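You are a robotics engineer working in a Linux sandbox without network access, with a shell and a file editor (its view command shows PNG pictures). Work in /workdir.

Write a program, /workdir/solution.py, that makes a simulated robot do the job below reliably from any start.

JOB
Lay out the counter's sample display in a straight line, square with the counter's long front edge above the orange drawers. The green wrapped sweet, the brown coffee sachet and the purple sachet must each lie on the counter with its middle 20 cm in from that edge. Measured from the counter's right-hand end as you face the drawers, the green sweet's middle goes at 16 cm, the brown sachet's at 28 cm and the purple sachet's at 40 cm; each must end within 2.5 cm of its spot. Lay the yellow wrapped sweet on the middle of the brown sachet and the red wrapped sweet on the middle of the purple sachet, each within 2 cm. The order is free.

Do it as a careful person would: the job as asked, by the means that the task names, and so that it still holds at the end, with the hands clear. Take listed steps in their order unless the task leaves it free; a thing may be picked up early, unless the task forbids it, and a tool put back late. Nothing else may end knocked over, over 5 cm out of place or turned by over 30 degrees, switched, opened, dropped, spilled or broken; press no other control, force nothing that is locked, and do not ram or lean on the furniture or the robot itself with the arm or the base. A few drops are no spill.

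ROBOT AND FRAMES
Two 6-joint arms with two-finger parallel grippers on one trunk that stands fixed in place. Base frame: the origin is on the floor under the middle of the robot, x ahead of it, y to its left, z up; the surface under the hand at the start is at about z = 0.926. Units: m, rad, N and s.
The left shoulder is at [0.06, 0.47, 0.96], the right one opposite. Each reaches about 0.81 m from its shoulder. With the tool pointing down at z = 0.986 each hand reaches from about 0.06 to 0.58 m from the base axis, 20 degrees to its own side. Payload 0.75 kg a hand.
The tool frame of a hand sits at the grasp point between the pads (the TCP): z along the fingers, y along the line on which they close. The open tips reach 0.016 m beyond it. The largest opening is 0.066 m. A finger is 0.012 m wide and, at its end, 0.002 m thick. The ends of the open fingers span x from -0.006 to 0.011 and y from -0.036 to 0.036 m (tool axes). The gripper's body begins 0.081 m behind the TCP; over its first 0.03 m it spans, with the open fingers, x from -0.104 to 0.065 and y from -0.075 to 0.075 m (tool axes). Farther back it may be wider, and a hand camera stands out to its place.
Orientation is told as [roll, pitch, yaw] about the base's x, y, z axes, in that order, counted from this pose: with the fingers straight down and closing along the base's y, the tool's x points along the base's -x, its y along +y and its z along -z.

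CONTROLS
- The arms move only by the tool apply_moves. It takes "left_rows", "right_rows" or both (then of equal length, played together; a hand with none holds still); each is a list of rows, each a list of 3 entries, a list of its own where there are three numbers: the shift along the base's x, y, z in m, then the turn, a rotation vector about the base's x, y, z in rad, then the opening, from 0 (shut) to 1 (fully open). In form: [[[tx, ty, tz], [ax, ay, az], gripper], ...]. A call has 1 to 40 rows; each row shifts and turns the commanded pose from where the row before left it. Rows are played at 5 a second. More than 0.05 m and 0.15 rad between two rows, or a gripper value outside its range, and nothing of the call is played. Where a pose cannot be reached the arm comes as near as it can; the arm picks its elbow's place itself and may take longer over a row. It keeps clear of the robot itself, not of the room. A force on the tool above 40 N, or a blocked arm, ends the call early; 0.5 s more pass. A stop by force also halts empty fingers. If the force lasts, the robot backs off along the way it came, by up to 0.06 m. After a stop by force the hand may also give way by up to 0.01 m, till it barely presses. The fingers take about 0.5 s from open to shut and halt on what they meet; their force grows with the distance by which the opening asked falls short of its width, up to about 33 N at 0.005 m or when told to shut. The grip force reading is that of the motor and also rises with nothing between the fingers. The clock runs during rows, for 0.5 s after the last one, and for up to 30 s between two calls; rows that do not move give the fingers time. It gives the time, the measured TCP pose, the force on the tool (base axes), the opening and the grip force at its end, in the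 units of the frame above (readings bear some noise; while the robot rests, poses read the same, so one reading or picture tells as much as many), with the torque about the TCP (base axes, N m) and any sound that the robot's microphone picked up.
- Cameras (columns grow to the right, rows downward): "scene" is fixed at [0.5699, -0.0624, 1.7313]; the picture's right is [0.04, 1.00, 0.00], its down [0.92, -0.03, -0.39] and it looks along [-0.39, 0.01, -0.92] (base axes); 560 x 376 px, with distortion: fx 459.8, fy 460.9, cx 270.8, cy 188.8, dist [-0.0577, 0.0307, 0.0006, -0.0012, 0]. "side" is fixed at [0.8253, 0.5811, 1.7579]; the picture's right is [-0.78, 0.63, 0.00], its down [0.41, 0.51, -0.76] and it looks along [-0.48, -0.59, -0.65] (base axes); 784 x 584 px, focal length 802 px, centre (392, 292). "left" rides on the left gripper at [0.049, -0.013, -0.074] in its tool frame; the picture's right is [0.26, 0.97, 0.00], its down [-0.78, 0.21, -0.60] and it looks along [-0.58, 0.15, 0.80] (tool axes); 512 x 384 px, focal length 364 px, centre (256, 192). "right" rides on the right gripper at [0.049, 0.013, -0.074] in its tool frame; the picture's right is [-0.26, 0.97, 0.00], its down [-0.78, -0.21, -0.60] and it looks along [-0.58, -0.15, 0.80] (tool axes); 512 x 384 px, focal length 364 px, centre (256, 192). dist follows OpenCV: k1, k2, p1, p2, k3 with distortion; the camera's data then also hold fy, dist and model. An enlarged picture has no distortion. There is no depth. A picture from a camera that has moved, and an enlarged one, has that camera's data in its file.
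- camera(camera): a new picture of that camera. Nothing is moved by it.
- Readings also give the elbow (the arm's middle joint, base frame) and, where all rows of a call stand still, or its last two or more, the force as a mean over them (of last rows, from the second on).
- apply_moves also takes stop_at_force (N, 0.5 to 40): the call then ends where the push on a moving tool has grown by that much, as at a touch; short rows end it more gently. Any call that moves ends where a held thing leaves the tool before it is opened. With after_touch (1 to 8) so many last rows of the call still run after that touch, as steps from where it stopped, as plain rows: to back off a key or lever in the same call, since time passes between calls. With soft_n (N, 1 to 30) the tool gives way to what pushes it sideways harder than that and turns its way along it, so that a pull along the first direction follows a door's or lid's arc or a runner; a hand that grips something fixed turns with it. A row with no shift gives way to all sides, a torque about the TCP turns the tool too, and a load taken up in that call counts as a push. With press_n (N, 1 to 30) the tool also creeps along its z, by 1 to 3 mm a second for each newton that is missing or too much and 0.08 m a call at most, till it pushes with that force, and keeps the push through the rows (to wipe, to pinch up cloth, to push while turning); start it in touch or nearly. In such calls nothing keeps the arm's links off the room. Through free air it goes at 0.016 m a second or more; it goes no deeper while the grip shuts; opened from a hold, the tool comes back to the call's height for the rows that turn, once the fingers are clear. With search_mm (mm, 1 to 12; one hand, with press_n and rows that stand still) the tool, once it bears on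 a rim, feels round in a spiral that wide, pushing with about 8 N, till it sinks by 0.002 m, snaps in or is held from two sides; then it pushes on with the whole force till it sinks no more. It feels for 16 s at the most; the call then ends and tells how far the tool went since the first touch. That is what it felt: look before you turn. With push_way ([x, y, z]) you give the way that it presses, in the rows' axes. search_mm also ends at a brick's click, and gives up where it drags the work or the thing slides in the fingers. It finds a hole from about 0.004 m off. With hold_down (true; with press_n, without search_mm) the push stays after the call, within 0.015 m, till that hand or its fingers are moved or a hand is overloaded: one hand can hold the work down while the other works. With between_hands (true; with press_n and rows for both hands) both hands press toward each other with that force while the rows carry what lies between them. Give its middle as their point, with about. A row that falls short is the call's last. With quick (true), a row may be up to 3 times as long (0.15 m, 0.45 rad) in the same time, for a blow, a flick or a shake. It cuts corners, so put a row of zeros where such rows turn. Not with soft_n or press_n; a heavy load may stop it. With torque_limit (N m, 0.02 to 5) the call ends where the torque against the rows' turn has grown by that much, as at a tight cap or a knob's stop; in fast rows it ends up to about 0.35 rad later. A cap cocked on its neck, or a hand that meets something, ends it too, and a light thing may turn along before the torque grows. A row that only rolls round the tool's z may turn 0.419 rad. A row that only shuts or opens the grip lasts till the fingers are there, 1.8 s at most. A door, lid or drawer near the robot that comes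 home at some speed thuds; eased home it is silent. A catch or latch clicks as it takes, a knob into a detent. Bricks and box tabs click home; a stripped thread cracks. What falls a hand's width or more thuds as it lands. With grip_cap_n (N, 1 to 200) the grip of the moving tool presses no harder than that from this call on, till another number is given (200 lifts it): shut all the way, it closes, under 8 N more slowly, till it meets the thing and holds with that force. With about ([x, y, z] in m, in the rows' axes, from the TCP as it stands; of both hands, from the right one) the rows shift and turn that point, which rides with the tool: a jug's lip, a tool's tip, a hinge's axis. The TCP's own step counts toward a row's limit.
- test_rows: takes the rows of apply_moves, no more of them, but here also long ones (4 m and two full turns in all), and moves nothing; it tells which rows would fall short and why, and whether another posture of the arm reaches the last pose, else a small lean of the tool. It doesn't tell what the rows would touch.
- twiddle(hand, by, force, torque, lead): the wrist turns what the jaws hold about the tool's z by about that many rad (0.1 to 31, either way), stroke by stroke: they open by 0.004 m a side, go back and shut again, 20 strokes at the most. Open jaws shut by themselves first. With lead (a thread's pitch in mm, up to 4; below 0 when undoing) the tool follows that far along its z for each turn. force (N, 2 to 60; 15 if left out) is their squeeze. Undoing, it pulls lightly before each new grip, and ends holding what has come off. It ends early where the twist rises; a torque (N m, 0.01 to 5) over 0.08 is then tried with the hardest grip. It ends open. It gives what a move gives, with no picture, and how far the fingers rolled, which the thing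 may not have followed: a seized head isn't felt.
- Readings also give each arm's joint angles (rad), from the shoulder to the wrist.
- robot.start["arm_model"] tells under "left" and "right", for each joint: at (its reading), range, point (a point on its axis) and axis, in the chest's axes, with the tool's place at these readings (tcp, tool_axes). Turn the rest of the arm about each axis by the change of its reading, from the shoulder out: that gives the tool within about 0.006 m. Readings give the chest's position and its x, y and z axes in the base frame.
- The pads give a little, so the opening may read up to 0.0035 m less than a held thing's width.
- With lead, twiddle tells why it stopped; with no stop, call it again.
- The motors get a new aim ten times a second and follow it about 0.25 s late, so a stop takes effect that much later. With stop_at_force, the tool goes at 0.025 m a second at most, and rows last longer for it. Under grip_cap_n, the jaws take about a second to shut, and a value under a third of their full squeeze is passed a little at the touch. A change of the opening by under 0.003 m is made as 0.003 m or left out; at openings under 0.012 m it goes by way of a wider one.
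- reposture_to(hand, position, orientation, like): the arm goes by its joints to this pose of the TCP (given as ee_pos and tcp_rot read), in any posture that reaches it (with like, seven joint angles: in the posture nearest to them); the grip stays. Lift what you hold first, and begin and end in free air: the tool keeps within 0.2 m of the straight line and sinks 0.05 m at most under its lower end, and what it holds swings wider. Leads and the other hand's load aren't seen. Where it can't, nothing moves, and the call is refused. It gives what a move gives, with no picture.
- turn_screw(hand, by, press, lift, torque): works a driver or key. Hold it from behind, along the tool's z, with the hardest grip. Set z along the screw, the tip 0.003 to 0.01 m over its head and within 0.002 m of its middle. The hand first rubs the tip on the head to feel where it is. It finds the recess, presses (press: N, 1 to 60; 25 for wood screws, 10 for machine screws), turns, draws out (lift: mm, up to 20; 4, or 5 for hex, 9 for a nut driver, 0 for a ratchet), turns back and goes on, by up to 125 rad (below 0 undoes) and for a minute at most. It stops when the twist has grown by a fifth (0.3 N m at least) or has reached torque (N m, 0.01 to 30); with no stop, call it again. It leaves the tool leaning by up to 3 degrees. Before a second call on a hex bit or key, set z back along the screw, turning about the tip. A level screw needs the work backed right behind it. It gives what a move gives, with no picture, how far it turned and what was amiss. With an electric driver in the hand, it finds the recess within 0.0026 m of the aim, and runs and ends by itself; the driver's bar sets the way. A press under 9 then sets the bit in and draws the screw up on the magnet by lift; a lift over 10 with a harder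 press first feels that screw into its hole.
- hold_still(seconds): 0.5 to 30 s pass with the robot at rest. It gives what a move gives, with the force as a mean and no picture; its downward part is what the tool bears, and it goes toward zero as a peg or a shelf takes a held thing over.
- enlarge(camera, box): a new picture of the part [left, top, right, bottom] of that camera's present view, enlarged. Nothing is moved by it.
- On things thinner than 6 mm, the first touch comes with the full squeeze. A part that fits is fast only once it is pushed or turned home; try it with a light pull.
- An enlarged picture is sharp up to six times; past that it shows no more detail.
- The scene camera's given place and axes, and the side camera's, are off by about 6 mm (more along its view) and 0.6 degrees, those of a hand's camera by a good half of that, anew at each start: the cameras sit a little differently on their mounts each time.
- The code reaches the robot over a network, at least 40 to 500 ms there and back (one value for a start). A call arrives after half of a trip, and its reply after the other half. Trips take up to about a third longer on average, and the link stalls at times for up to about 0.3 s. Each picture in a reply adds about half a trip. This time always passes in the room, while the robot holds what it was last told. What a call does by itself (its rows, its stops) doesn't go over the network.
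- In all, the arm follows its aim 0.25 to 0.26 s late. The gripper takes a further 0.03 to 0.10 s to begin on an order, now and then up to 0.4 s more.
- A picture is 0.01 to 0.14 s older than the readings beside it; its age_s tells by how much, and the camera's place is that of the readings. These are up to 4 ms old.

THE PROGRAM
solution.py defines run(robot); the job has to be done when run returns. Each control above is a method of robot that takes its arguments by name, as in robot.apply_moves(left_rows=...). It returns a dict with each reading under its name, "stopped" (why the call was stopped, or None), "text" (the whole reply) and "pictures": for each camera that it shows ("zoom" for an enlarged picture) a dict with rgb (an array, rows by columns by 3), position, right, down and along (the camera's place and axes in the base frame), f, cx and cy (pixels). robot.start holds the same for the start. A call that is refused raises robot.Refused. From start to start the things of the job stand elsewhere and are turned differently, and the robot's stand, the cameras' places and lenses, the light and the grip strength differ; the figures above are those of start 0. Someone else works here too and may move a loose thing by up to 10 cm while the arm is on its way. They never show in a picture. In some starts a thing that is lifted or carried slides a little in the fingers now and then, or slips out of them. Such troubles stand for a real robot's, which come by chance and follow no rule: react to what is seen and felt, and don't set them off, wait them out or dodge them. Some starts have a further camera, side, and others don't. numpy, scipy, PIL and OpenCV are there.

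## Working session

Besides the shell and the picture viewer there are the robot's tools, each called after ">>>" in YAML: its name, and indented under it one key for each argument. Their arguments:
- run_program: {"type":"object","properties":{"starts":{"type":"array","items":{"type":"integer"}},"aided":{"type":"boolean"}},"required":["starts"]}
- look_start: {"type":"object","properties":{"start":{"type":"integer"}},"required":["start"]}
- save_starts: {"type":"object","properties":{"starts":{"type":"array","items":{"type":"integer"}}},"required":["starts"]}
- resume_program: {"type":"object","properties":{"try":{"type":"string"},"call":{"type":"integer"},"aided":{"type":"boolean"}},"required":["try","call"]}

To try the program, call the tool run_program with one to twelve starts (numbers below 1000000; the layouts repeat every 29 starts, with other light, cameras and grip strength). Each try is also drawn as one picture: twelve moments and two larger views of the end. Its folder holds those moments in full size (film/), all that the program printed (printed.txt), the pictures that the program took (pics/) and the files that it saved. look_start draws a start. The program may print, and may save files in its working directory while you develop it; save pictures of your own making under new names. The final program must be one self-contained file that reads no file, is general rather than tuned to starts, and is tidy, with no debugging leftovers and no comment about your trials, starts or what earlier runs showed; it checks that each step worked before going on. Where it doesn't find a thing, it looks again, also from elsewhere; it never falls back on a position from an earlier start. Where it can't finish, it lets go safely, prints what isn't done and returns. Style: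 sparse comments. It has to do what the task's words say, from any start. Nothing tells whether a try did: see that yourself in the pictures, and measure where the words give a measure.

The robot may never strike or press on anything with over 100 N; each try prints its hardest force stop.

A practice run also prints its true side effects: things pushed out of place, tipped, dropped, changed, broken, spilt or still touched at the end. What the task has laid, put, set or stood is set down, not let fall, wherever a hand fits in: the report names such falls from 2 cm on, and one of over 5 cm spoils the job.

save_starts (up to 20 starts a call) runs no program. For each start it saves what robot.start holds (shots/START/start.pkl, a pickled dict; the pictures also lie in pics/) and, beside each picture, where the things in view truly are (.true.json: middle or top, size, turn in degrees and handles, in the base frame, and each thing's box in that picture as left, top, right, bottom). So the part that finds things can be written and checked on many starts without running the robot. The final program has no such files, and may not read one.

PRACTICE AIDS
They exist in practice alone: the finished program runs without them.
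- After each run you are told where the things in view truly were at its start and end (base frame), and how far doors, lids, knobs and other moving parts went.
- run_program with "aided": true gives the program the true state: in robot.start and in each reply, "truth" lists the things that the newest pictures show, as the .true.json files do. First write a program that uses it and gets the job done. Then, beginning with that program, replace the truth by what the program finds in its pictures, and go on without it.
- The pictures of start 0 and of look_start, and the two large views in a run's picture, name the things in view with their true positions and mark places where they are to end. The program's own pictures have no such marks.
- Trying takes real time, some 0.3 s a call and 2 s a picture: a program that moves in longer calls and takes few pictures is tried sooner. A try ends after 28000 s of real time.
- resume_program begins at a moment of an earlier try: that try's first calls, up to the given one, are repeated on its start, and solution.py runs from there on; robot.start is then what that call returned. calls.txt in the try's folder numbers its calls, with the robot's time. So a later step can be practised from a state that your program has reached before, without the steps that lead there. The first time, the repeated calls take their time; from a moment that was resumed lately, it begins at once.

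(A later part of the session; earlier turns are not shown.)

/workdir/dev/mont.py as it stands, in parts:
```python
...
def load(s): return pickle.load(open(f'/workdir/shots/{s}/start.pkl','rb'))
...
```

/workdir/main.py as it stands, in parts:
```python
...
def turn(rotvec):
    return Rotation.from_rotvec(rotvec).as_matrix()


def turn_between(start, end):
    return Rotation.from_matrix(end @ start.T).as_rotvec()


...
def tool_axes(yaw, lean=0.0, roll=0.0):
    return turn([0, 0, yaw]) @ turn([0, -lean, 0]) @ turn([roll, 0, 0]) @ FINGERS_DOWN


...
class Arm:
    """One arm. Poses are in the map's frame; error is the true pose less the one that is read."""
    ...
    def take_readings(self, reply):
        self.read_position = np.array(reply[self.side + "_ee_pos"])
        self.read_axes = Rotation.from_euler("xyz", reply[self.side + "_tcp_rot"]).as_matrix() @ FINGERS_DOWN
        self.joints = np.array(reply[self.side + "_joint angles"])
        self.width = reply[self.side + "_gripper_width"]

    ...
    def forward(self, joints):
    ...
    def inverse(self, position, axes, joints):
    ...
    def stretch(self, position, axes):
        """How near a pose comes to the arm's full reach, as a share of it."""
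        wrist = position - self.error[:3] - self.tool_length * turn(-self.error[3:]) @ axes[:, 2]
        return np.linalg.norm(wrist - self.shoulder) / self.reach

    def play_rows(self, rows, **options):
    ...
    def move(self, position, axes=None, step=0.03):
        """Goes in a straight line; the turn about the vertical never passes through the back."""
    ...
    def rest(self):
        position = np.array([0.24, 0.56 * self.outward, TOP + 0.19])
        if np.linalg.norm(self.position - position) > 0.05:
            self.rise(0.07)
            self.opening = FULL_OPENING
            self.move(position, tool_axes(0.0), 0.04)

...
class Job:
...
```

```bash
cd /workdir && cat > dev/lg.py <<'E'
import sys,pickle; sys.path.insert(0,'/workdir'); sys.path.insert(0,'/workdir/dev')
from main import *
import main
np.set_printoptions(precision=1,suppress=True,linewidth=200)
class Fake:
    Refused=Exception
    def __init__(s,start): s.start=start; s.pic=None
    def camera(s,camera): return s.pic
def loadlog(d):
    st,L=pickle.load(open(f'/workdir/runs/{d}/log.pkl','rb'))
    for n,k,o in L:
        for p in (o.get('pictures') or {}).values(): p['rgb']=cv2.imdecode(p['rgb'],1)
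    return st,L
def slacks(d):
    st,L=pickle.load(open(f'/workdir/runs/{d}/log.pkl','rb'))
    out={'left':[],'right':[]}
    arms={s:Arm(Fake(st),s) for s in out}
    cmd={s:(a.read_position.copy(),a.read_axes.copy()) for s,a in arms.items()}
    for i,(n,k,o) in enumerate(L):
        if n!='apply_moves': continue
        s='left' if 'left_rows' in k else 'right'; a=arms[s]; q0=a.joints
        p,R=cmd[s]
        for sh,rv,g in k[s+'_rows']: p=p+sh; R=turn(rv)@R
        a.take_readings(o)
        if o['stopped']: p,R=a.read_position,a.read_axes
        cmd[s]=(p,R)
        fp,fR,J=a.forward(a.joints)
        try: qc=a.inverse(fp+(p-a.read_position),R@a.read_axes.T@fR,a.joints)
        except Setback: continue
        W=np.r_[o[s+'_ft_force'],o[s+'_moment']]
        out[s].append(dict(i=i+1,q=a.joints,dq=a.joints-q0,slack=qc-a.joints,tau=J.T@W,fk=fp-a.read_position,p=a.read_position,stretch=a.stretch(a.read_position,a.read_axes)))
    return out
if __name__=='__main__':
    S=slacks(sys.argv[1]); 
    for r in S[sys.argv[2]][int(sys.argv[3]):int(sys.argv[4])]:
        k=[0,1,3,4,5,6]
        print(r['i'],'%.2f'%r['stretch'],'dq',(r['dq'][k]*1000).round().astype(int),'slack',r['slack'][k]*1000,'tau',np.array2string(r['tau'][k],precision=2),'fk',r['fk']*1000)
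E
python3 dev/lg.py 007_start2 right 0 90
```

```text
1 0.68 dq [-1349  -564   450    16   107 -1348] slack [ 19.8  -0.2  12.7 -16.4 -16.4  18.1] tau [0.29 0.28 3.44 0.2  1.28 0.05] fk [-0.3  0.4 -0.4]
2 0.67 dq [42 49 36 50 49 47] slack [ 24.1   2.9  23.7 -13.  -15.3  17.7] tau [-0.37 -0.94 -1.51 -0.41 -0.48 -0.01] fk [-0.1  0.2 -0.3]
3 0.70 dq [-92 -79 -87 -97 -87 -89] slack [ 24.5 -24.8  15.1 -25.3 -23.6  15.9] tau [0.13 1.7  1.63 0.25 0.15 0.01] fk [-0.4  0.6 -0.3]
4 0.79 dq [-896  346 -270   17   48 1295] slack [ 0.2  5.7  6.5 -0.3 -6.9  4.6] tau [ 0.29  0.96  4.47  0.15  2.67 -0.01] fk [-0.1  0.2 -0.4]
19 0.96 dq [2910  902 -737 -527 -216  674] slack [ -1.6  21.7 -48.1   5.3  25.6  -9.1] tau [-2.73  2.61  6.06  0.64  5.21  0.05] fk [-0.5 -0.2  0.4]
21 0.95 dq [-94   2  53  44 -82 -26] slack [ -6.4 -24.8 -18.4  10.5   7.   -6.2] tau [ 2.05  0.05 -4.12 -0.16 -4.44  0.05] fk [-0.5 -0.  -0.2]
22 0.95 dq [ -2 -17   6   3  -4   0] slack [ -6.1 -29.9 -13.9  10.    3.9   0.5] tau [ 3.33 -1.99 -6.71 -0.4  -5.99 -0.01] fk [ 0.2  0.4 -0.2]
24 0.97 dq [   0   -4 -129    2  102  -54] slack [ -5.5  16.9 -44.2   4.4  24.7 -10.3] tau [-1.95  3.3   6.19  0.58  5.25  0.03] fk [-0.1  0.2  0.3]
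25 0.71 dq [-1889 -1124  1051   502   246 -1826] slack [ 16.2  -1.5  15.5 -18.9 -15.8  10.2] tau [0.41 0.35 3.69 0.46 1.24 0.02] fk [-0.3  0.  -0.1]
30 0.89 dq [1849  897 -632 -270 -363 1856] slack [ -1.2  18.  -28.5   3.6  13.    0.9] tau [-1.22  1.95  5.72  0.33  3.75 -0.03] fk [ 0.  -0.   0.5]
32 0.90 dq [-53  39 -21 -11 -53 -49] slack [ -4.9  13.6 -22.3   7.2   3.3  -2.4] tau [-0.74  1.54  4.81  0.4   3.73 -0.01] fk [ 0.4 -0.1  0.1]
34 0.90 dq [-52  47   4   9 -52 -21] slack [ -3.8  15.5 -20.3   2.9   4.4  -1.6] tau [ 0.22 -0.35  1.02  0.13  1.31  0.05] fk [ 0.2 -0.1 -0.3]
37 0.89 dq [  5   5  28 -10 -37  15] slack [ -0.9  17.5 -17.7   7.8   8.6  -0.4] tau [-0.22 -2.55 -2.05 -0.34 -0.26 -0.02] fk [-0.3  0.2 -0.7]
38 0.89 dq [  0   0  12   0 -14   2] slack [ -5.   20.4 -19.7  10.7  10.7 -10.5] tau [ 0.32 -5.11 -4.48 -0.4  -1.26  0.02] fk [0.2 0.3 0.3]
39 0.89 dq [ 2  2  0  0 -1  2] slack [ -6.3  20.6 -20.3  11.8  15.4 -11.1] tau [-0.6  -2.2   0.2  -0.2   0.95  0.03] fk [-0.5 -0.1 -0.8]
40 0.90 dq [ -4  -2 -80  10  90 -28] slack [ -4.4 -10.6 -25.1   4.9  10.7  -7.7] tau [-0.04  3.41  3.93  0.47  1.57  0.05] fk [ 0.8 -0.3 -0. ]
41 0.91 dq [  0   0 -18   2  18  -5] slack [ -4.4 -12.3 -26.    8.2  12.2 -11.2] tau [-0.04  3.48  3.93  0.45  1.55  0.02] fk [ 0.4 -0.2 -0. ]
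42 0.90 dq [-352  -26   51   49 -115 -346] slack [ -1.7   8.5 -31.1   2.8   5.9  -5.8] tau [ 0.37  2.66  5.44  0.58  3.74 -0.  ] fk [-0.3 -0.2 -0.7]
44 0.87 dq [   7  -32  131  -12 -149    9] slack [  3.3 -22.4 -16.2  -4.7   8.5   9.2] tau [ 0.83 -0.69 -5.85 -0.17 -4.24 -0.03] fk [-0.4 -0.1 -0.7]
45 0.87 dq [ 5 -8  0 -7 11 12] slack [  3.7 -26.7 -13.7  -6.9  10.2   8.3] tau [ 0.31  1.03 -3.2  -0.05 -3.31  0.03] fk [-0.2  0.  -0.1]
46 0.86 dq [  2   0  14  -7 -25   9] slack [  2.6 -20.6  -3.9  -5.   -4.1   4.4] tau [ 0.45 -1.37 -5.23 -0.3  -3.39 -0.01] fk [-0.3  0.3 -0.4]
47 0.86 dq [ -2   0  19   0 -21  -5] slack [ -4.5  -4.7 -11.5  -0.6   6.8  -2.6] tau [ 1.68 -3.02 -6.43 -0.07 -3.65  0.04] fk [ 0.1 -0.  -0.4]
48 0.86 dq [0 0 0 1 0 5] slack [ -4.5  -0.4 -19.5  -0.7  11.6   5.2] tau [ 1.1   0.47 -0.07  0.18 -0.55 -0.12] fk [-0.1  0.5 -0.5]
49 0.86 dq [-2 -2  0 -1  6 -2] slack [  2.4   4.4 -22.7   0.5   9.   -3.2] tau [-1.04  1.68  3.79  0.15  2.09  0.09] fk [ 0.6 -0.3  0.2]
50 0.86 dq [ 0  2  0  0  1 -3] slack [  2.6   5.4 -24.1  -0.8  10.9   0.3] tau [-0.38  0.45  0.77  0.    0.55  0.07] fk [ 0.6 -0.6 -1. ]
51 0.88 dq [  0  -7 -86  10 100 -23] slack [  3.1 -25.8 -25.2  -1.1  13.9  -1.2] tau [ 0.28  4.04  1.83  0.3  -0.57 -0.  ] fk [ 0.2 -0.4  0.2]
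52 0.89 dq [  0   0 -26   2  26  -5] slack [  3.  -26.9 -20.9  -0.1   8.1  -1.3] tau [-0.45  4.16  2.69  0.15  0.13  0.04] fk [ 0.2 -0.4 -0.6]
53 0.91 dq [   0   -2 -122    5  114  -27] slack [  3.1 -21.1 -21.3  -0.4   8.6  -0.8] tau [-0.26  3.91  3.17  0.19  0.71  0.01] fk [ 0.5 -0.4  0.1]
54 0.71 dq [-1476  -925   710   304   474 -1474] slack [ 21.1  -4.4  11.8 -21.9 -16.7  13. ] tau [0.48 0.49 3.47 0.33 1.02 0.02] fk [0.2 0.3 0.1]
89 0.80 dq [1626  653 -255  -54 -452 3176] slack [ -9.3   2.2   4.6  20.3 -23.5 -12.5] tau [ 0.01  1.22  5.06 -0.09  2.84 -0.03] fk [-0.2  0.1 -0.5]
91 0.78 dq [-24   1  58  12 -26  -9] slack [-15.  -21.9  22.   24.1 -33.  -19.3] tau [ 0.03 -0.94 -4.18  0.04 -2.24 -0.  ] fk [ 0.2 -0.5 -0.3]
93 0.74 dq [-24 -31 115   7 -92 -24] slack [-10.2 -31.3  19.7  18.6 -29.5 -18.2] tau [ 0.19  0.01 -4.92  0.16 -3.17 -0.  ] fk [-0.5  0.3 -0.1]
94 0.74 dq [  5 -12   2  -5   5   7] slack [ -4.8 -29.    8.3  16.5 -23.4 -11.5] tau [-0.59  1.97 -0.88 -0.26 -1.64 -0.04] fk [-0.4  0.2 -0.6]
96 0.73 dq [  5  -2  16  -6 -26 -14] slack [ -7.2  -2.5   9.9  22.  -19.9 -23.4] tau [-0.13 -1.51 -3.1   0.07 -1.12  0.04] fk [ 0.1 -0.3  0.3]
98 0.73 dq [ 11  11  14 -14 -23  31] slack [ -8.1   6.5  13.8  18.3 -27.1 -14.8] tau [-0.32 -2.12 -2.04 -0.04 -0.04  0.02] fk [-0.   0.3 -0.9]
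99 0.73 dq [-2 12  0  0 -5 -3] slack [-12.9   4.5   7.1  20.7 -32.3 -24.4] tau [0.25 0.06 2.87 0.01 2.31 0.02] fk [-0.2  0.1 -0.2]
100 0.73 dq [ -2   0  12   2 -13  -2] slack [-12.1   4.7  12.7  20.5 -26.2 -23.9] tau [-0.2  -4.26 -5.82  0.09 -1.58 -0.06] fk [-0.1  0.  -0.1]
101 0.73 dq [  5  -2   3  11   6 -10] slack [-17.4   6.2  10.4  10.1 -32.5 -12.9] tau [ 1.12 -2.81 -1.67  0.62  0.3  -0.06] fk [-0.2 -0.1 -0.1]
102 0.74 dq [ -7 -14 -54 -11  80  12] slack [ -9.3 -26.5  -3.2  17.2 -18.3 -11.6] tau [ 0.3   3.55  2.7  -0.04 -0.26 -0.07] fk [-0.2  0.2 -0. ]
103 0.75 dq [  0  -3 -19  -2  24   7] slack [ -9.5 -29.2   1.7  19.1 -22.1 -12.7] tau [-0.26  3.27  2.11 -0.08 -0.53 -0.  ] fk [-0.4  0.1 -0.6]
104 0.85 dq [ -401   226  -344    34   147 -1976] slack [  1.2  17.1 -26.2  -4.9  10.8  -2.2] tau [ 0.08 -0.1   2.2   0.04  2.07  0.09] fk [ 0.1  0.  -0.2]
106 0.84 dq [   5    0   58  -20 -103  -19] slack [  5.8  12.  -10.9  -9.4   3.8   3. ] tau [-0.01 -2.   -2.12  0.13 -0.4  -0.01] fk [-0.  -0.3  0.1]
107 0.83 dq [  5   0  28  -7 -26  14] slack [  5.   16.4 -12.8  -5.1   4.4   3. ] tau [-0.23 -2.45 -2.34  0.03 -0.32 -0.01] fk [0.4 0.2 0.6]
108 0.83 dq [  0   9   5   2 -11  -2] slack [ 0.4 30.2 -7.7 -4.2  0.6  0.7] tau [ 0.62 -3.65  0.77  0.21  2.36 -0.03] fk [0.1 0.1 0.2]
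109 0.83 dq [-7 -2  4 -3  4 -7] slack [  6.1  33.  -11.1   1.   -4.1   8.3] tau [-0.27 -8.67 -5.5   0.14  0.22 -0.11] fk [ 0.2 -0.  -0.4]
110 0.85 dq [  2   0 -81   3 101   9] slack [  4.5  -9.  -24.   -6.7  13.5   4.1] tau [0.08 2.84 3.04 0.06 0.68 0.  ] fk [ 0.1 -0.2  0.5]
111 0.86 dq [  0   0 -29   0  37   0] slack [  4.5 -14.6 -24.7  -7.2  12.7  11.1] tau [ 0.02  3.24  2.82  0.02  0.3  -0.04] fk [-0.1 -0.4  0. ]
112 0.88 dq [   2   -1 -116    0  120   14] slack [  3.8 -17.4 -29.3  -6.2  16.9   1.9] tau [ 0.16  3.49  2.44  0.07 -0.11 -0.06] fk [-0.2  0.5 -0.1]
113 0.70 dq [-1138  -861   609     9   239 -1143] slack [ 27.4 -19.4   6.1 -20.9 -12.8  17.3] tau [ 0.05  1.77  1.71 -0.01 -0.91  0.08] fk [-0.   0.1 -0.2]
117 0.66 dq [  529   412   130   551  -532 -1184] slack [ 11.2  -1.    4.4  -1.1 -31.6  -4.6] tau [ 1.35  0.68  4.33 -0.9   2.11  0.03] fk [ 0.  -0.  -0.1]
119 0.65 dq [ 117   37   26   30 -134   41] slack [ 12.8   0.4  16.3  -3.2 -41.    8.6] tau [-0.13 -2.32 -2.54  0.65  0.   -0.08] fk [-0.1  0.2 -0.4]
121 0.65 dq [ 127   57   -5   12 -114   76] slack [ 13.2   3.9  -1.4  -5.5 -37.3   4.6] tau [ 0.98  0.01  3.4  -0.77  2.47 -0.13] fk [-0.1  0.2  0.4]
123 0.66 dq [-10  30 -21   4  32 -75] slack [  7.1   3.7  -2.4  -3.2 -26.4   1.6] tau [ 1.65  0.66  4.36 -0.76  2.21 -0.02] fk [-0.2 -0.1 -0.6]
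125 0.64 dq [ 12   0  33  10 -62  32] slack [ 13.6 -18.5  13.3  -8.5 -35.7   9.3] tau [-1.25 -0.4  -2.95  0.42 -1.43 -0.  ] fk [-0.2  0.2 -0.6]
126 0.64 dq [  3   2  12   0 -12  -9] slack [ 11.    4.2  14.1  -3.2 -37.1  -1.6] tau [-0.85 -2.22 -2.75  0.64 -0.37  0.07] fk [-0.1 -0.1 -0.4]
127 0.64 dq [ 0  3  0  4  2 -5] slack [ 10.2   1.3  12.2  -6.  -36.9   3.3] tau [ 0.21 -0.91  0.66 -0.08  0.49 -0.03] fk [0.2 0.  0.2]
128 0.66 dq [  0 -22 -52 -32  73  66] slack [  9.9 -33.5   4.   -6.9 -33.2   6.2] tau [-0.37  3.41  2.55 -0.86 -0.43  0.05] fk [ 0.  -0.2 -0.5]
129 0.66 dq [  0  -7 -13  -7  16  21] slack [ 11.4 -32.3   3.8  -7.9 -34.    5.6] tau [ 0.04  3.35  2.59 -0.74 -0.37  0.02] fk [ 0.3  0.3 -0.1]
130 0.98 dq [  814   822 -1345 -1022   250  2620] slack [  0.8  23.3 -57.2  -1.6  29.8  -4.4] tau [-2.68  3.52  6.41  0.19  6.29  0.  ] fk [-0.8  0.3 -0.6]
132 0.97 dq [ -23  -56  176   34 -130    7] slack [ -8.2 -21.3 -16.9   4.8   9.5  -7. ] tau [ 2.58 -3.67 -7.34 -0.29 -6.17  0.01] fk [-0.1  0.3 -0. ]
133 0.96 dq [-12 -23  25   4 -15   0] slack [ -5.6 -29.  -28.2   7.2  17.   -9.1] tau [ 2.61 -2.37 -7.15 -0.03 -6.54  0.01] fk [ 0.  -0.2 -0.3]
134 0.97 dq [  1  -2 -16   5  19   0] slack [  0.8 -35.8 -25.7   4.5  12.6  -7.5] tau [-0.18  4.96  3.07  0.45  0.54  0.04] fk [ 0.1 -0.5  0.1]
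135 0.96 dq [  4 -14  14  -5 -18   9] slack [ -1.  -30.3 -25.    4.7  16.9  -5.4] tau [ 2.29 -1.93 -6.61 -0.07 -6.18 -0.01] fk [-0.1 -0.3 -0.3]
136 0.96 dq [ -4  -1  26  -2 -19  -9] slack [ -4.  -11.8 -25.7   2.8  15.   -1.3] tau [ 0.61  1.78  1.07  0.27  0.13 -0.03] fk [-0.   0.3 -0.4]
137 0.96 dq [  2   0   5   2 -17  14] slack [  1.   -5.8 -30.4   2.   20.   -0.1] tau [ 0.69 -2.88 -4.89 -0.47 -3.6  -0.03] fk [ 0.1 -0.3 -0.8]
138 0.96 dq [-2  0  4 -4  7  0] slack [ -5.9   0.5 -37.2   4.7  25.3 -10.9] tau [ 0.58 -0.27 -0.75  0.22 -0.87  0.04] fk [ 0.5 -0.5 -1.1]
139 0.96 dq [0 0 0 2 2 0] slack [ -2.    7.1 -44.1   3.6  27.  -12.7] tau [0.25 0.58 1.23 0.16 0.9  0.01] fk [ 0.5 -0.4 -1.1]
140 0.96 dq [ 0  0 -2  0  0 -4] slack [  1.9  14.8 -52.4  -1.9  30.4 -10.7] tau [-2.72  3.2   6.1   0.18  4.9   0.07] fk [ 0.8 -0.3 -0.6]
141 0.96 dq [  2   1 -12  -3   3   2] slack [  1.4  17.7 -45.9  -1.5  29.2  -1.4] tau [-3.09  3.46  7.19  0.18  5.92  0.05] fk [ 0.5 -0.3  0.9]
142 0.96 dq [ 2  2 -2 -2  4  0] slack [  0.6  17.7 -46.5   3.6  28.9  -2.5] tau [-2.48  2.55  5.78  0.13  4.88  0.01] fk [-0.6  0.1  0.1]
143 0.97 dq [  0  16 -96  14  75 -35] slack [ -0.6  16.8 -44.1   1.5  23.3  -8.8] tau [-1.83  4.26  7.26  0.36  6.05  0.01] fk [-0.   0.1 -0.2]
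144 0.99 dq [   0   82 -265    9  178  -75] slack [ -0.4  44.2 -99.1   5.2  49.9 -14.6] tau [-1.86  3.23  4.9  -0.1   5.18  0.06] fk [ 0.2 -0.  -0.7]
145 0.69 dq [-1543 -1314  1406   363   366 -1487] slack [ 15.6   0.5   5.6 -23.4 -12.8  10.6] tau [0.22 0.5  3.91 0.28 1.34 0.01] fk [0.2 0.4 0.4]
152 0.58 dq [1073  122  292  181 -539 -536] slack [ 18.   10.5  -3.2 -20.2 -30.7  13.2] tau [-0.14  0.71  3.85 -0.62  2.37  0.03] fk [ 0.1 -0.4 -0.4]
154 0.58 dq [ 107   68   -2  -15 -108   93] slack [ 13.9   7.8   0.3 -22.  -33.8  19.6] tau [-0.11  1.08  4.5  -0.41  2.62  0.04] fk [-0.3 -0.5 -0.3]
156 0.59 dq [ 66  75  -7  -4 -79  56] slack [ 12.4   8.4  -1.3 -18.6 -30.3  20.5] tau [-0.07  0.73  3.8  -0.34  2.36  0.  ] fk [-0.2 -0.3 -0.4]
158 0.58 dq [ -2  12   5   9 -16  -6] slack [  9.    7.3  10.6 -20.2 -28.2  18.9] tau [ 0.59 -0.83  0.14  0.23  0.42 -0.01] fk [ 0.4  0.2 -0.2]
160 0.57 dq [ 11   9  23   0 -38 -19] slack [ 10.   11.9  10.2 -17.3 -27.2   7.7] tau [ 0.15 -1.77 -2.22  0.38 -0.13  0.06] fk [-0.1  0.3  0.3]
161 0.57 dq [ -2   5  11   0 -12  -9] slack [  3.1  11.7  12.5 -15.2 -32.1   3.9] tau [ 0.6  -1.94 -2.14  0.4   0.04 -0.04] fk [-0.1 -0.7 -0.5]
162 0.57 dq [-2  5  0  3 -4 -7] slack [  6.3   7.6  11.1 -19.8 -27.8  12.3] tau [ 0.01 -0.85  0.66 -0.06  0.51 -0.04] fk [ 0.1 -0.4 -0.4]
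163 0.60 dq [ -1 -40 -82 -15 128  30] slack [0. 0. 0. 0. 0. 0.] tau [-0.37 -0.07 -0.69 -0.11 -0.12  0.01] fk [-0.2 -0.1 -0.1]
164 0.60 dq [0 0 0 1 0 0] slack [-0.2  0.7 -0.8 -0.8  0.8  0.1] tau [-0.23 -0.18 -1.53  0.12 -0.62  0.04] fk [-0.1 -0.  -0.1]
165 0.64 dq [  0 -19 -89  -7 117  25] slack [  1.3 -18.7  -9.1  -3.    7.3   1.8] tau [ 0.15  2.64  2.29 -0.07 -0.42 -0.  ] fk [-0.4  0.2 -0.1]
166 0.69 dq [-1224  -276  -140  -159   535   413] slack [-7.7  9.2 -4.6  1.9  5.1 -3.5] tau [ 0.29  0.54  3.53  0.28  1.03 -0.05] fk [-0.1 -0.2 -0.3]
173 0.59 dq [1089  161  269  184 -555 -527] slack [ 3.5  7.3 -5.8 -2.8 -4.7 -5.4] tau [-0.03  0.81  3.9  -0.57  2.42  0.01] fk [-0.   0.1 -0.7]
175 0.58 dq [ 74  61  12 -12 -89  58] slack [ 0.2 11.6  3.4 -0.6  2.  -5. ] tau [-0.19 -1.59 -1.7   0.05  0.23 -0.09] fk [0.3 0.4 0.4]
177 0.58 dq [ 64  84  -7   3 -66  33] slack [  1.3  10.3 -12.    0.    0.9  -6.6] tau [ 0.23  0.86  4.42 -0.4   2.73 -0.08] fk [-0.2 -0.3 -0.5]
179 0.58 dq [ -3  12  -4   7  -7 -44] slack [ -2.2  12.6 -13.4  -1.9   4.3  -5.2] tau [ 0.27  0.53  3.95 -0.1   2.6   0.08] fk [-0.1  0.5  0.2]
181 0.58 dq [  7  16  16   2 -31   0] slack [ 4.1 10.5  4.7 -5.  -4.2  3.8] tau [-0.23 -1.6  -2.01  0.12 -0.11 -0.01] fk [-0.3  0.3 -0.6]
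182 0.57 dq [  0   3  14  -5 -16   0] slack [-3.  11.6  3.9 -2.5 -1.2 -2.2] tau [-0.12 -2.01 -2.21  0.29  0.    0.07] fk [-0.6  0.2 -0.6]
```

```bash
cd /workdir && python3 - <<'E'
import pickle
st,L=pickle.load(open('runs/007_start2/log.pkl','rb'))
print(L[129][2]['text']); print(L[162][2]['text']); print([k for k in L[129][2]]); print(st['text'][:1500])
E
python3 dev/lg.py 007_start2 right 90 125 | cut -c1-100;  python3 dev/lg.py 007_start2 left 0 28 | cut -c1-100
```

```text
time: 210.7
left_ee_pos: [0.2425, 0.5522, 1.1257]
left_tcp_rot: [-0.057, -0.024, 0.056]
left_ft_force: [-0.6, -0.1, 0.2]
left_moment: [0.02, -0.02, 0.01]
left_gripper_width: 0.0661
left_grasp_force: 0.0
left_joint angles: [-0.485, -0.497, 0.0, 1.822, 0.063, 1.819, -0.415]
left_elbow: [-0.0201, 0.428, 1.2521]
right_ee_pos: [0.4273, 0.0492, 0.9778]
right_tcp_rot: [0.131, -0.52, -0.053]
right_ft_force: [-15.1, -29.2, -7.0]
right_moment: [0.33, -0.07, 0.18]
right_gripper_width: 0.0247
right_grasp_force: 4.8
right_joint angles: [1.079, 0.88, 0.0, 0.543, -0.408, 1.374, 1.105]
right_elbow: [0.1868, -0.2331, 1.105]
right joints allow a turn about the tool's z of: [1.92, -4.014]
chest position: [-0.0, 0.0001, 0.9599]
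chest axes: [[1.0, 0.0, 0.0], [0.0, 1.0, 0.0], [0.0, 0.0, 1.0]]
time: 253.4
left_ee_pos: [0.2425, 0.5523, 1.1255]
left_tcp_rot: [-0.057, -0.023, 0.056]
left_ft_force: [-0.4, -0.5, -0.4]
left_moment: [0.02, 0.0, -0.01]
left_gripper_width: 0.0661
left_grasp_force: 0.0
left_joint angles: [-0.485, -0.497, 0.0, 1.822, 0.065, 1.819, -0.415]
left_elbow: [-0.0201, 0.428, 1.2521]
right_ee_pos: [0.2688, -0.231, 0.9803]
right_tcp_rot: [0.026, -0.189, 1.566]
right_ft_force: [2.3, 0.6, 1.4]
right_moment: [-0.19, 0.28, 0.05]
right_gripper_width: 0.0092
right_grasp_force: 0.0
right_joint angles: [0.756, -0.173, 0.0, 2.046, 0.168, 1.161, -0.871]
right_elbow: [0.0652, -0.465, 1.266]
right joints allow a turn about the tool's z of: [3.84, -2.094]
chest position: [-0.0, 0.0001, 0.9599]
chest axes: [[1.0, 0.0, 0.0], [0.0, 1.0, 0.0], [0.0, 0.0, 1.0]]
stopped in row 6 (right hand): the held thing left the tool; the commanded pose is now the measured one
['stopped', 'text', 'time', 'left_ee_pos', 'left_tcp_rot', 'left_ft_force', 'left_moment', 'left_gripper_width', 'left_grasp_force', 'left_joint angles', 'left_elbow', 'right_ee_pos', 'right_tcp_rot', 'right_ft_force', 'right_moment', 'right_gripper_width', 'right_grasp_force', 'right_joint angles', 'right_elbow', "right joints allow a turn about the tool's z of", 'chest position', 'chest axes', 'pictures']
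time: 0.0
left_ee_pos: [0.2832, 0.0633, 1.0891]
left_tcp_rot: [0.013, 0.007, -0.002]
left_ft_force: [-1.8, 0.0, 0.0]
left_moment: [-0.02, -0.03, 0.01]
left_gripper_width: 0.0661
left_grasp_force: 0.0
left_joint angles: [1.068, 0.422, 0.0, 0.88, 0.0, 1.854, 1.066]
left_elbow: [0.1451, 0.3151, 1.209]
right_ee_pos: [0.3021, -0.1848, 1.09]
right_tcp_rot: [-0.009, 0.007, 0.002]
right_ft_force: [0.3, 0.3, 0.1]
right_moment: [-0.04, 0.03, 0.02]
right_gripper_width: 0.0661
right_grasp_force: 0.0
right_joint angles: [0.867, 0.063, 0.0, 1.395, 0.0, 1.696, 0.866]
right_elbow: [0.111, -0.4099, 1.2559]
chest position: [-0.0, 0.0001, 0.9599]
chest axes: [[1.0, -0.0002, 0.0], [0.0002, 1.0, 0.0], [0.0, 0.0, 1.0]]
183 0.57 dq [-2  4  2  0 -4  2] slack [-4.1 10.   5.9  0.9 -4.2 -1.2] tau [ 0.14 -2.   -2.08  0.3   
184 0.57 dq [ 0 -2  7  5 -1  3] slack [-3.4 10.7  0.2 -3.2 -3.1 -4.6] tau [-0.18 -2.43 -1.67  0.18  
185 0.61 dq [ -4 -30 -93 -14 134  21] slack [  0.1 -22.2  -6.5  -4.    2.3   4.3] tau [ 0.18  2.1   
186 0.94 dq [  119   787 -1120  -304   346  1763] slack [ -4.4 -12.7   6.4  13.   -9.7  -2.7] tau [-
188 0.91 dq [  -7  -26  131   28 -114   -5] slack [-10.3 -43.2  23.8  18.9 -18.8 -13.1] tau [ 0.84 -
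189 0.91 dq [ -9 -19  17   9  -9  -5] slack [ -8.5 -51.8  18.9  15.3 -16.5 -11.8] tau [ 0.94 -1.42 -
190 0.91 dq [  2  -7 -10   0  11   0] slack [ -2.9 -53.8  10.2  10.  -13.4   0.2] tau [-0.78  4.27  
191 0.91 dq [  0  -5  21  -4 -24   8] slack [ -2.2 -52.3  25.2   8.7 -20.3  -4.7] tau [-0.02 -0.52 -
192 0.90 dq [  2   0  17  -3 -13  -1] slack [ -4.  -33.8  21.1  12.7 -20.3 -14.5] tau [ 0.47 -0.82 -
193 0.90 dq [-5  0  0  0 -7 -4] slack [ -8.2 -29.2  18.6  16.7 -21.1 -13.7] tau [ 0.31 -1.83 -3.36 -
194 0.90 dq [1 0 4 3 7 0] slack [ -1.7 -25.1  10.9  15.7 -14.6  -6.4] tau [-0.08  1.9   4.03  0.05  
195 0.90 dq [  4   0  -2  -3 -15   5] slack [ -3.3 -19.8   8.6  15.7 -12.9  -9.5] tau [ 0.1  -1.65 -
196 0.90 dq [-2  0  0  3  8 -3] slack [ -8.7 -16.1   8.1  16.6  -8.  -15.6] tau [0.31 0.84 2.18 0.15
197 0.90 dq [ 0  0 -2  2  9 -7] slack [ -4.9 -12.1   7.4  14.6 -15.2  -7.5] tau [-1.14  2.47  6.42 -
198 0.90 dq [ 4  1 -2  0 -9  5] slack [ -3.1  -9.9   7.7  11.1 -19.   -2. ] tau [-1.04  0.27  2.22 -
199 0.90 dq [ 0  2  0 -2  0  0] slack [ -4.2 -10.1   7.9  12.8 -17.8  -3.4] tau [-0.77  0.95  3.08 -
200 0.92 dq [  0  -2 -68   2  77 -10] slack [ -4.6 -35.7   6.5  15.7 -11.9 -11.2] tau [-0.36  3.48  
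201 0.94 dq [   1   11 -148   -2  140  -13] slack [ -5.6 -12.2   8.5  18.7 -11.6 -12.5] tau [-0.77  
202 0.70 dq [-1371 -1030   921   124   260 -1326] slack [-11.5   9.2  -7.7  -0.8   5.9 -10.6] tau [0
6 0.69 dq [-1558  -914   947    19   -37 -1553] slack [ 26.9  -7.6  29.  -20.  -29.5  20.2] tau [0.2
7 0.67 dq [40 49 34 54 51 44] slack [ 34.4  -4.9  41.5 -20.4 -30.5  24.4] tau [-0.3  -1.06 -1.48 -0.
8 0.70 dq [ -86  -79  -84 -101  -86  -86] slack [ 28.4 -35.2  33.5 -30.2 -40.2  22.7] tau [0.25 1.81
9 0.79 dq [-895  339 -257   12   24 1293] slack [  3.7  -0.2  22.7  -8.3 -11.6  14.7] tau [ 0.05  0.
26 0.68 dq [  968  -304   327    23   -14 -1230] slack [ 34.1  -7.6  42.1 -25.4 -34.7  19.4] tau [-0
58 0.73 dq [1309  585 -159 -253 -621 1384] slack [ 10.   23.  -12.5 -12.5  -2.   20.8] tau [-1.39  0
60 0.74 dq [-38  82 -32 -25 -94  44] slack [  6.2  26.2 -19.9 -17.8   1.4  26.1] tau [-0.54  0.57  4
61 0.75 dq [ 12   2  -5 -12  -2  14] slack [  8.3   3.5 -16.3 -10.8   0.6  18.2] tau [-0.67  1.39  1
62 0.74 dq [-10  -2  11   5 -10  -9] slack [ 4.8 -9.5 -8.3 -9.7  8.5 13.7] tau [ 0.86  0.29 -3.94 -0
63 0.75 dq [ 9 -7 -7  2 19 -2] slack [ 10.3 -13.3 -15.8 -11.3   3.8  17.9] tau [-0.07  3.84  2.37  0
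65 0.76 dq [-56  61 -34   5 -65 -42] slack [  5.9  22.6 -17.9 -11.6  -0.5  17.8] tau [-0.3   0.93  5
66 0.76 dq [ 8 12 -1 -1  0 11] slack [ 11.5  25.6 -20.7 -12.1  14.6  22.4] tau [-1.05  0.22  2.88  0
68 0.76 dq [-12   9   5   0 -10  -9] slack [ 5.2 23.2 -3.7 -9.4 -1.2 15.3] tau [ 0.18 -2.85 -2.55 -0
70 0.75 dq [  7   0   7   1 -11  -3] slack [10.6  2.1 -4.7 -9.6  1.6 15.9] tau [ 0.17 -1.23 -3.91 -0
71 0.75 dq [  0   2  17   2 -22  10] slack [  8.   26.5  -9.6 -13.3   5.6  29.5] tau [ 0.58 -2.58 -1
72 0.75 dq [ 0  7  2  0 -2  3] slack [ 11.   25.8 -10.3 -19.6  -1.8  28.6] tau [-0.56 -1.89  1.05 -0
73 0.75 dq [-2  1  0 -7 -4  7] slack [ 11.9  24.7 -10.6 -11.6   2.9  21.1] tau [-0.32 -2.47 -1.02 -0
74 0.76 dq [  2  -8 -56  16  88 -34] slack [ 10.5 -14.7 -18.8 -14.7   8.9  14.9] tau [ 0.24  4.22  2
75 0.77 dq [  0  -9 -19   3  33 -14] slack [  9.6 -13.6 -22.2 -11.9  11.6  10.5] tau [ 0.1   3.58  2
76 0.91 dq [ 201  333 -541  -29  213  148] slack [  7.6  21.1 -29.7 -11.1  15.7  14. ] tau [-2.04  2
78 0.90 dq [-11  12  49  -2 -63  17] slack [  1.   31.5 -31.6  -5.6  21.6  10.9] tau [ 0.76 -3.69 -2
79 0.90 dq [ 6 20 -2  2 -7  9] slack [  6.4  26.4 -30.1  -3.    7.7   7.5] tau [-1.15  0.42  3.19 -0
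80 0.90 dq [ -2  -2  11   2 -11  -9] slack [ -4.7   8.8 -12.3  -2.3   4.9   4.8] tau [ 2.12 -5.05 -6
81 0.90 dq [  2  -4   7   3 -15  -3] slack [ -5.9  13.9 -20.4  -5.1  21.    7.9] tau [ 2.51 -5.25 -8
82 0.92 dq [ -7  -1 -96   9 117 -30] slack [  2.5   2.8 -32.9  -7.   19.2   3.8] tau [-0.46  3.02  4
83 0.92 dq [ -2   0 -18   0  31  -7] slack [  2.7   2.4 -35.3  -6.5  18.8   4.4] tau [-0.34  3.17  3
84 0.95 dq [   0    5 -138    1  131  -35] slack [  2.6  29.8 -42.4  -3.7  28.5   1.2] tau [-1.    3
85 0.69 dq [-1436 -1115   981   334   332 -1398] slack [ 33.3  -6.7  31.4 -24.7 -33.7  23. ] tau [ 0
```

```bash
cd /workdir && cat > dev/exp_play.py <<'E'


def run(robot):
    job = Job(robot)
    for arm in job.arms:
        arm.rest()
    for arm in job.arms:
        o = arm.outward
        for pos, yaw, lean in (((0.24, 0.56 * o, 1.116), 0, 0), ((0.27, 0.25 * o, 1.03), 1.5, 0), ((0.40, 0.3 * o, 1.03), 0, 0), ((0.28, 0.08 * o, 1.03), 0, 0.2),
                               ((0.40, 0.10 * o, 1.04), 0, 0.3), ((0.40, 0.03 * o, 1.04), 0, 0.5)):
            arm.move(np.array(pos), tool_axes(yaw, lean), 0.03)
            q = arm.joints.copy()
            sw = 0.045 * np.linalg.norm(arm.hinges, axis=1) * [1, 1, 1, -1, 1, 1, 1]
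            last = arm.forward(q)
            for a, b in ((0, 1), (1, -1), (-1, 1), (1, -1), (-1, 0)):
                rows = []
                for t in np.linspace(a, b, 7)[1:]:
                    p = arm.forward(q + t * sw)
                    rows.append((p[0] - last[0], turn_between(last[1], p[1])))
                    last = p
                arm.play_rows(rows + [(np.zeros(3), np.zeros(3))])
        arm.rest()
E
cat main.py dev/exp_play.py dev/dbg.py > solution.py
```

```text
(no output)
```

>>> run_program:
  starts: [2,3,5,6]

```text
start 2: the program ran to its end; ended at 165 s after 76 calls; force stops 0; side effects: none; picture: runs/008_start2/film.png
truly, at the start (base frame, m): coffee sachet middle [0.294, 0.064, 0.93], turned -90.0 degrees; halo-halo counter top [0.58, 0.7, 0.926], turned -90.0 degrees; ube powder sachet middle [0.432, 0.182, 0.93], turned -90.0 degrees; wrapped polvoron middle [0.268, -0.12, 0.932], turned -90.0 degrees; wrapped polvoron middle [0.27, -0.238, 0.932], turned -90.0 degrees; wrapped polvoron middle [0.399, -0.277, 0.932], turned -90.0 degrees; calamansi middle [0.577, -0.116, 0.943], turned -137.0 degrees; calamansi middle [0.583, -0.075, 0.943], turned 57.0 degrees; calamansi middle [0.576, -0.015, 0.943], turned -75.0 degrees; calamansi middle [0.594, 0.017, 0.943], turned 105.0 degrees; calamansi middle [0.606, 0.048, 0.943], turned 157.0 degrees; calamansi middle [0.598, -0.041, 0.943], turned -124.0 degrees; calamansi middle [0.616, -0.079, 0.943], turned -139.0 degrees; calamansi middle [0.631, -0.109, 0.943], turned -4.0 degrees; calamansi middle [0.613, -0.012, 0.943], turned -169.0 degrees; calamansi middle [0.633, 0.071, 0.943], turned 60.0 degrees
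truly, at the end (base frame, m): coffee sachet middle [0.294, 0.064, 0.93], turned -90.0 degrees; halo-halo counter top [0.58, 0.7, 0.926], turned -90.0 degrees; ube powder sachet middle [0.432, 0.182, 0.93], turned -90.0 degrees; wrapped polvoron middle [0.268, -0.12, 0.932], turned -90.0 degrees; wrapped polvoron middle [0.27, -0.238, 0.932], turned -90.0 degrees; wrapped polvoron middle [0.399, -0.277, 0.932], turned -90.0 degrees; halo-halo glass middle [0.58, 0.65, 0.992], turned -90.0 degrees; ice cube middle [0.61, 0.496, 0.953], turned -90.0 degrees; ice bowl middle [0.61, 0.48, 0.955], turned -90.0 degrees; ice cube middle [0.61, 0.464, 0.953], turned -90.0 degrees; halo-halo glass middle [0.61, 0.75, 0.992], turned -90.0 degrees
truly, parts that move: linen drawer slides from 0 (shut) to 370 (open) mm: 0 at the start, 0 to 0 on the way, 0 at the end

start 3: the program ran to its end; ended at 156 s after 76 calls; force stops 0; side effects: none; picture: runs/008_start3/film.png
truly, at the start (base frame, m): coffee sachet middle [0.43, 0.129, 0.93], turned -90.0 degrees; halo-halo counter top [0.58, 0.7, 0.926], turned -90.0 degrees; ube powder sachet middle [0.321, 0.175, 0.93], turned -90.0 degrees; wrapped polvoron middle [0.274, 0.014, 0.932], turned -90.0 degrees; wrapped polvoron middle [0.27, -0.171, 0.932], turned -90.0 degrees; wrapped polvoron middle [0.317, -0.3, 0.932], turned -90.0 degrees; halo-halo glass middle [0.58, 0.65, 0.992], turned -90.0 degrees; halo-halo glass middle [0.61, 0.75, 0.992], turned -90.0 degrees; calamansi middle [0.577, -0.116, 0.943], turned -137.0 degrees; calamansi middle [0.583, -0.075, 0.943], turned 57.0 degrees; calamansi middle [0.576, -0.015, 0.943], turned -75.0 degrees; ice cube middle [0.61, 0.497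, 0.953], turned -90.0 degrees; calamansi middle [0.598, -0.041, 0.943], turned -124.0 degrees; calamansi middle [0.616, -0.079, 0.943], turned -139.0 degrees; calamansi middle [0.631, -0.109, 0.943], turned -4.0 degrees; ice bowl middle [0.61, 0.48, 0.955], turned -90.0 degrees
truly, at the end (base frame, m): coffee sachet middle [0.43, 0.129, 0.93], turned -90.0 degrees; halo-halo counter top [0.58, 0.7, 0.926], turned -90.0 degrees; ube powder sachet middle [0.321, 0.175, 0.93], turned -90.0 degrees; wrapped polvoron middle [0.274, 0.014, 0.932], turned -90.0 degrees; wrapped polvoron middle [0.27, -0.171, 0.932], turned -90.0 degrees; wrapped polvoron middle [0.317, -0.3, 0.932], turned -90.0 degrees; halo-halo glass middle [0.58, 0.65, 0.992], turned -90.0 degrees; ice cube middle [0.61, 0.497, 0.953], turned -90.0 degrees; ice bowl middle [0.61, 0.48, 0.955], turned -90.0 degrees; ice cube middle [0.61, 0.464, 0.953], turned -90.0 degrees; halo-halo glass middle [0.61, 0.75, 0.992], turned -90.0 degrees

start 5: the program ran to its end; ended at 174 s after 76 calls; force stops 0; side effects: none; picture: runs/008_start5/film.png
truly, at the start (base frame, m): coffee sachet middle [0.337, 0.071, 0.93], turned -90.0 degrees; ube powder sachet middle [0.321, 0.259, 0.93], turned -90.0 degrees; wrapped polvoron middle [0.369, -0.036, 0.932], turned -90.0 degrees; wrapped polvoron middle [0.312, -0.05, 0.932], turned -90.0 degrees; wrapped polvoron middle [0.383, -0.165, 0.932], turned -90.0 degrees; calamansi middle [0.627, -0.066, 0.943], turned -137.0 degrees; calamansi middle [0.626, 0.035, 0.943], turned -75.0 degrees; calamansi middle [0.633, -0.025, 0.943], turned 57.0 degrees; calamansi middle [0.645, 0.067, 0.943], turned 105.0 degrees; calamansi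 middle [0.656, 0.098, 0.943], turned 157.0 degrees; calamansi middle [0.648, 0.009, 0.943], turned -124.0 degrees; calamansi middle [0.663, 0.038, 0.943], turned -169.0 degrees; calamansi middle [0.666, -0.029, 0.943], turned -139.0 degrees; calamansi middle [0.681, -0.059, 0.943], turned -4.0 degrees; calamansi middle [0.681, 0.068, 0.943], turned -125.0 degrees; calamansi middle [0.683, 0.121, 0.943], turned 60.0 degrees
truly, at the end (base frame, m): coffee sachet middle [0.337, 0.071, 0.93], turned -90.0 degrees; ube powder sachet middle [0.321, 0.259, 0.93], turned -90.0 degrees; wrapped polvoron middle [0.369, -0.036, 0.932], turned -90.0 degrees; wrapped polvoron middle [0.312, -0.05, 0.932], turned -90.0 degrees; wrapped polvoron middle [0.383, -0.165, 0.932], turned -90.0 degrees

start 6: the program ran to its end; ended at 193 s after 76 calls; force stops 0; side effects: none; picture: runs/008_start6/film.png
truly, at the start (base frame, m): coffee sachet middle [0.401, 0.068, 0.93], turned -90.0 degrees; ube powder sachet middle [0.35, 0.223, 0.93], turned -90.0 degrees; wrapped polvoron middle [0.257, -0.104, 0.932], turned -90.0 degrees; wrapped polvoron middle [0.272, -0.231, 0.932], turned -90.0 degrees; wrapped polvoron middle [0.423, -0.275, 0.932], turned -90.0 degrees; calamansi middle [0.577, -0.116, 0.943], turned -137.0 degrees; calamansi middle [0.583, -0.075, 0.943], turned 57.0 degrees; calamansi middle [0.576, -0.015, 0.943], turned -75.0 degrees; calamansi middle [0.598, -0.041, 0.943], turned -124.0 degrees; calamansi middle [0.616, -0.079, 0.943], turned -139.0 degrees; calamansi middle [0.594, 0.017, 0.943], turned 105.0 degrees; calamansi middle [0.631, -0.109, 0.943], turned -4.0 degrees; calamansi middle [0.606, 0.048, 0.943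], turned 157.0 degrees; calamansi middle [0.613, -0.011, 0.943], turned -169.0 degrees; calamansi middle [0.631, -0.049, 0.943], turned -59.0 degrees; calamansi middle [0.633, 0.071, 0.943], turned 60.0 degrees
truly, at the end (base frame, m): coffee sachet middle [0.401, 0.068, 0.93], turned -90.0 degrees; ube powder sachet middle [0.35, 0.223, 0.93], turned -90.0 degrees; wrapped polvoron middle [0.257, -0.104, 0.932], turned -90.0 degrees; wrapped polvoron middle [0.272, -0.231, 0.932], turned -90.0 degrees; wrapped polvoron middle [0.423, -0.275, 0.932], turned -90.0 degrees; ice cube middle [0.61, 0.497, 0.953], turned -90.0 degrees; ice bowl middle [0.61, 0.48, 0.955], turned -90.0 degrees; ice cube middle [0.61, 0.464, 0.953], turned -90.0 degrees
```

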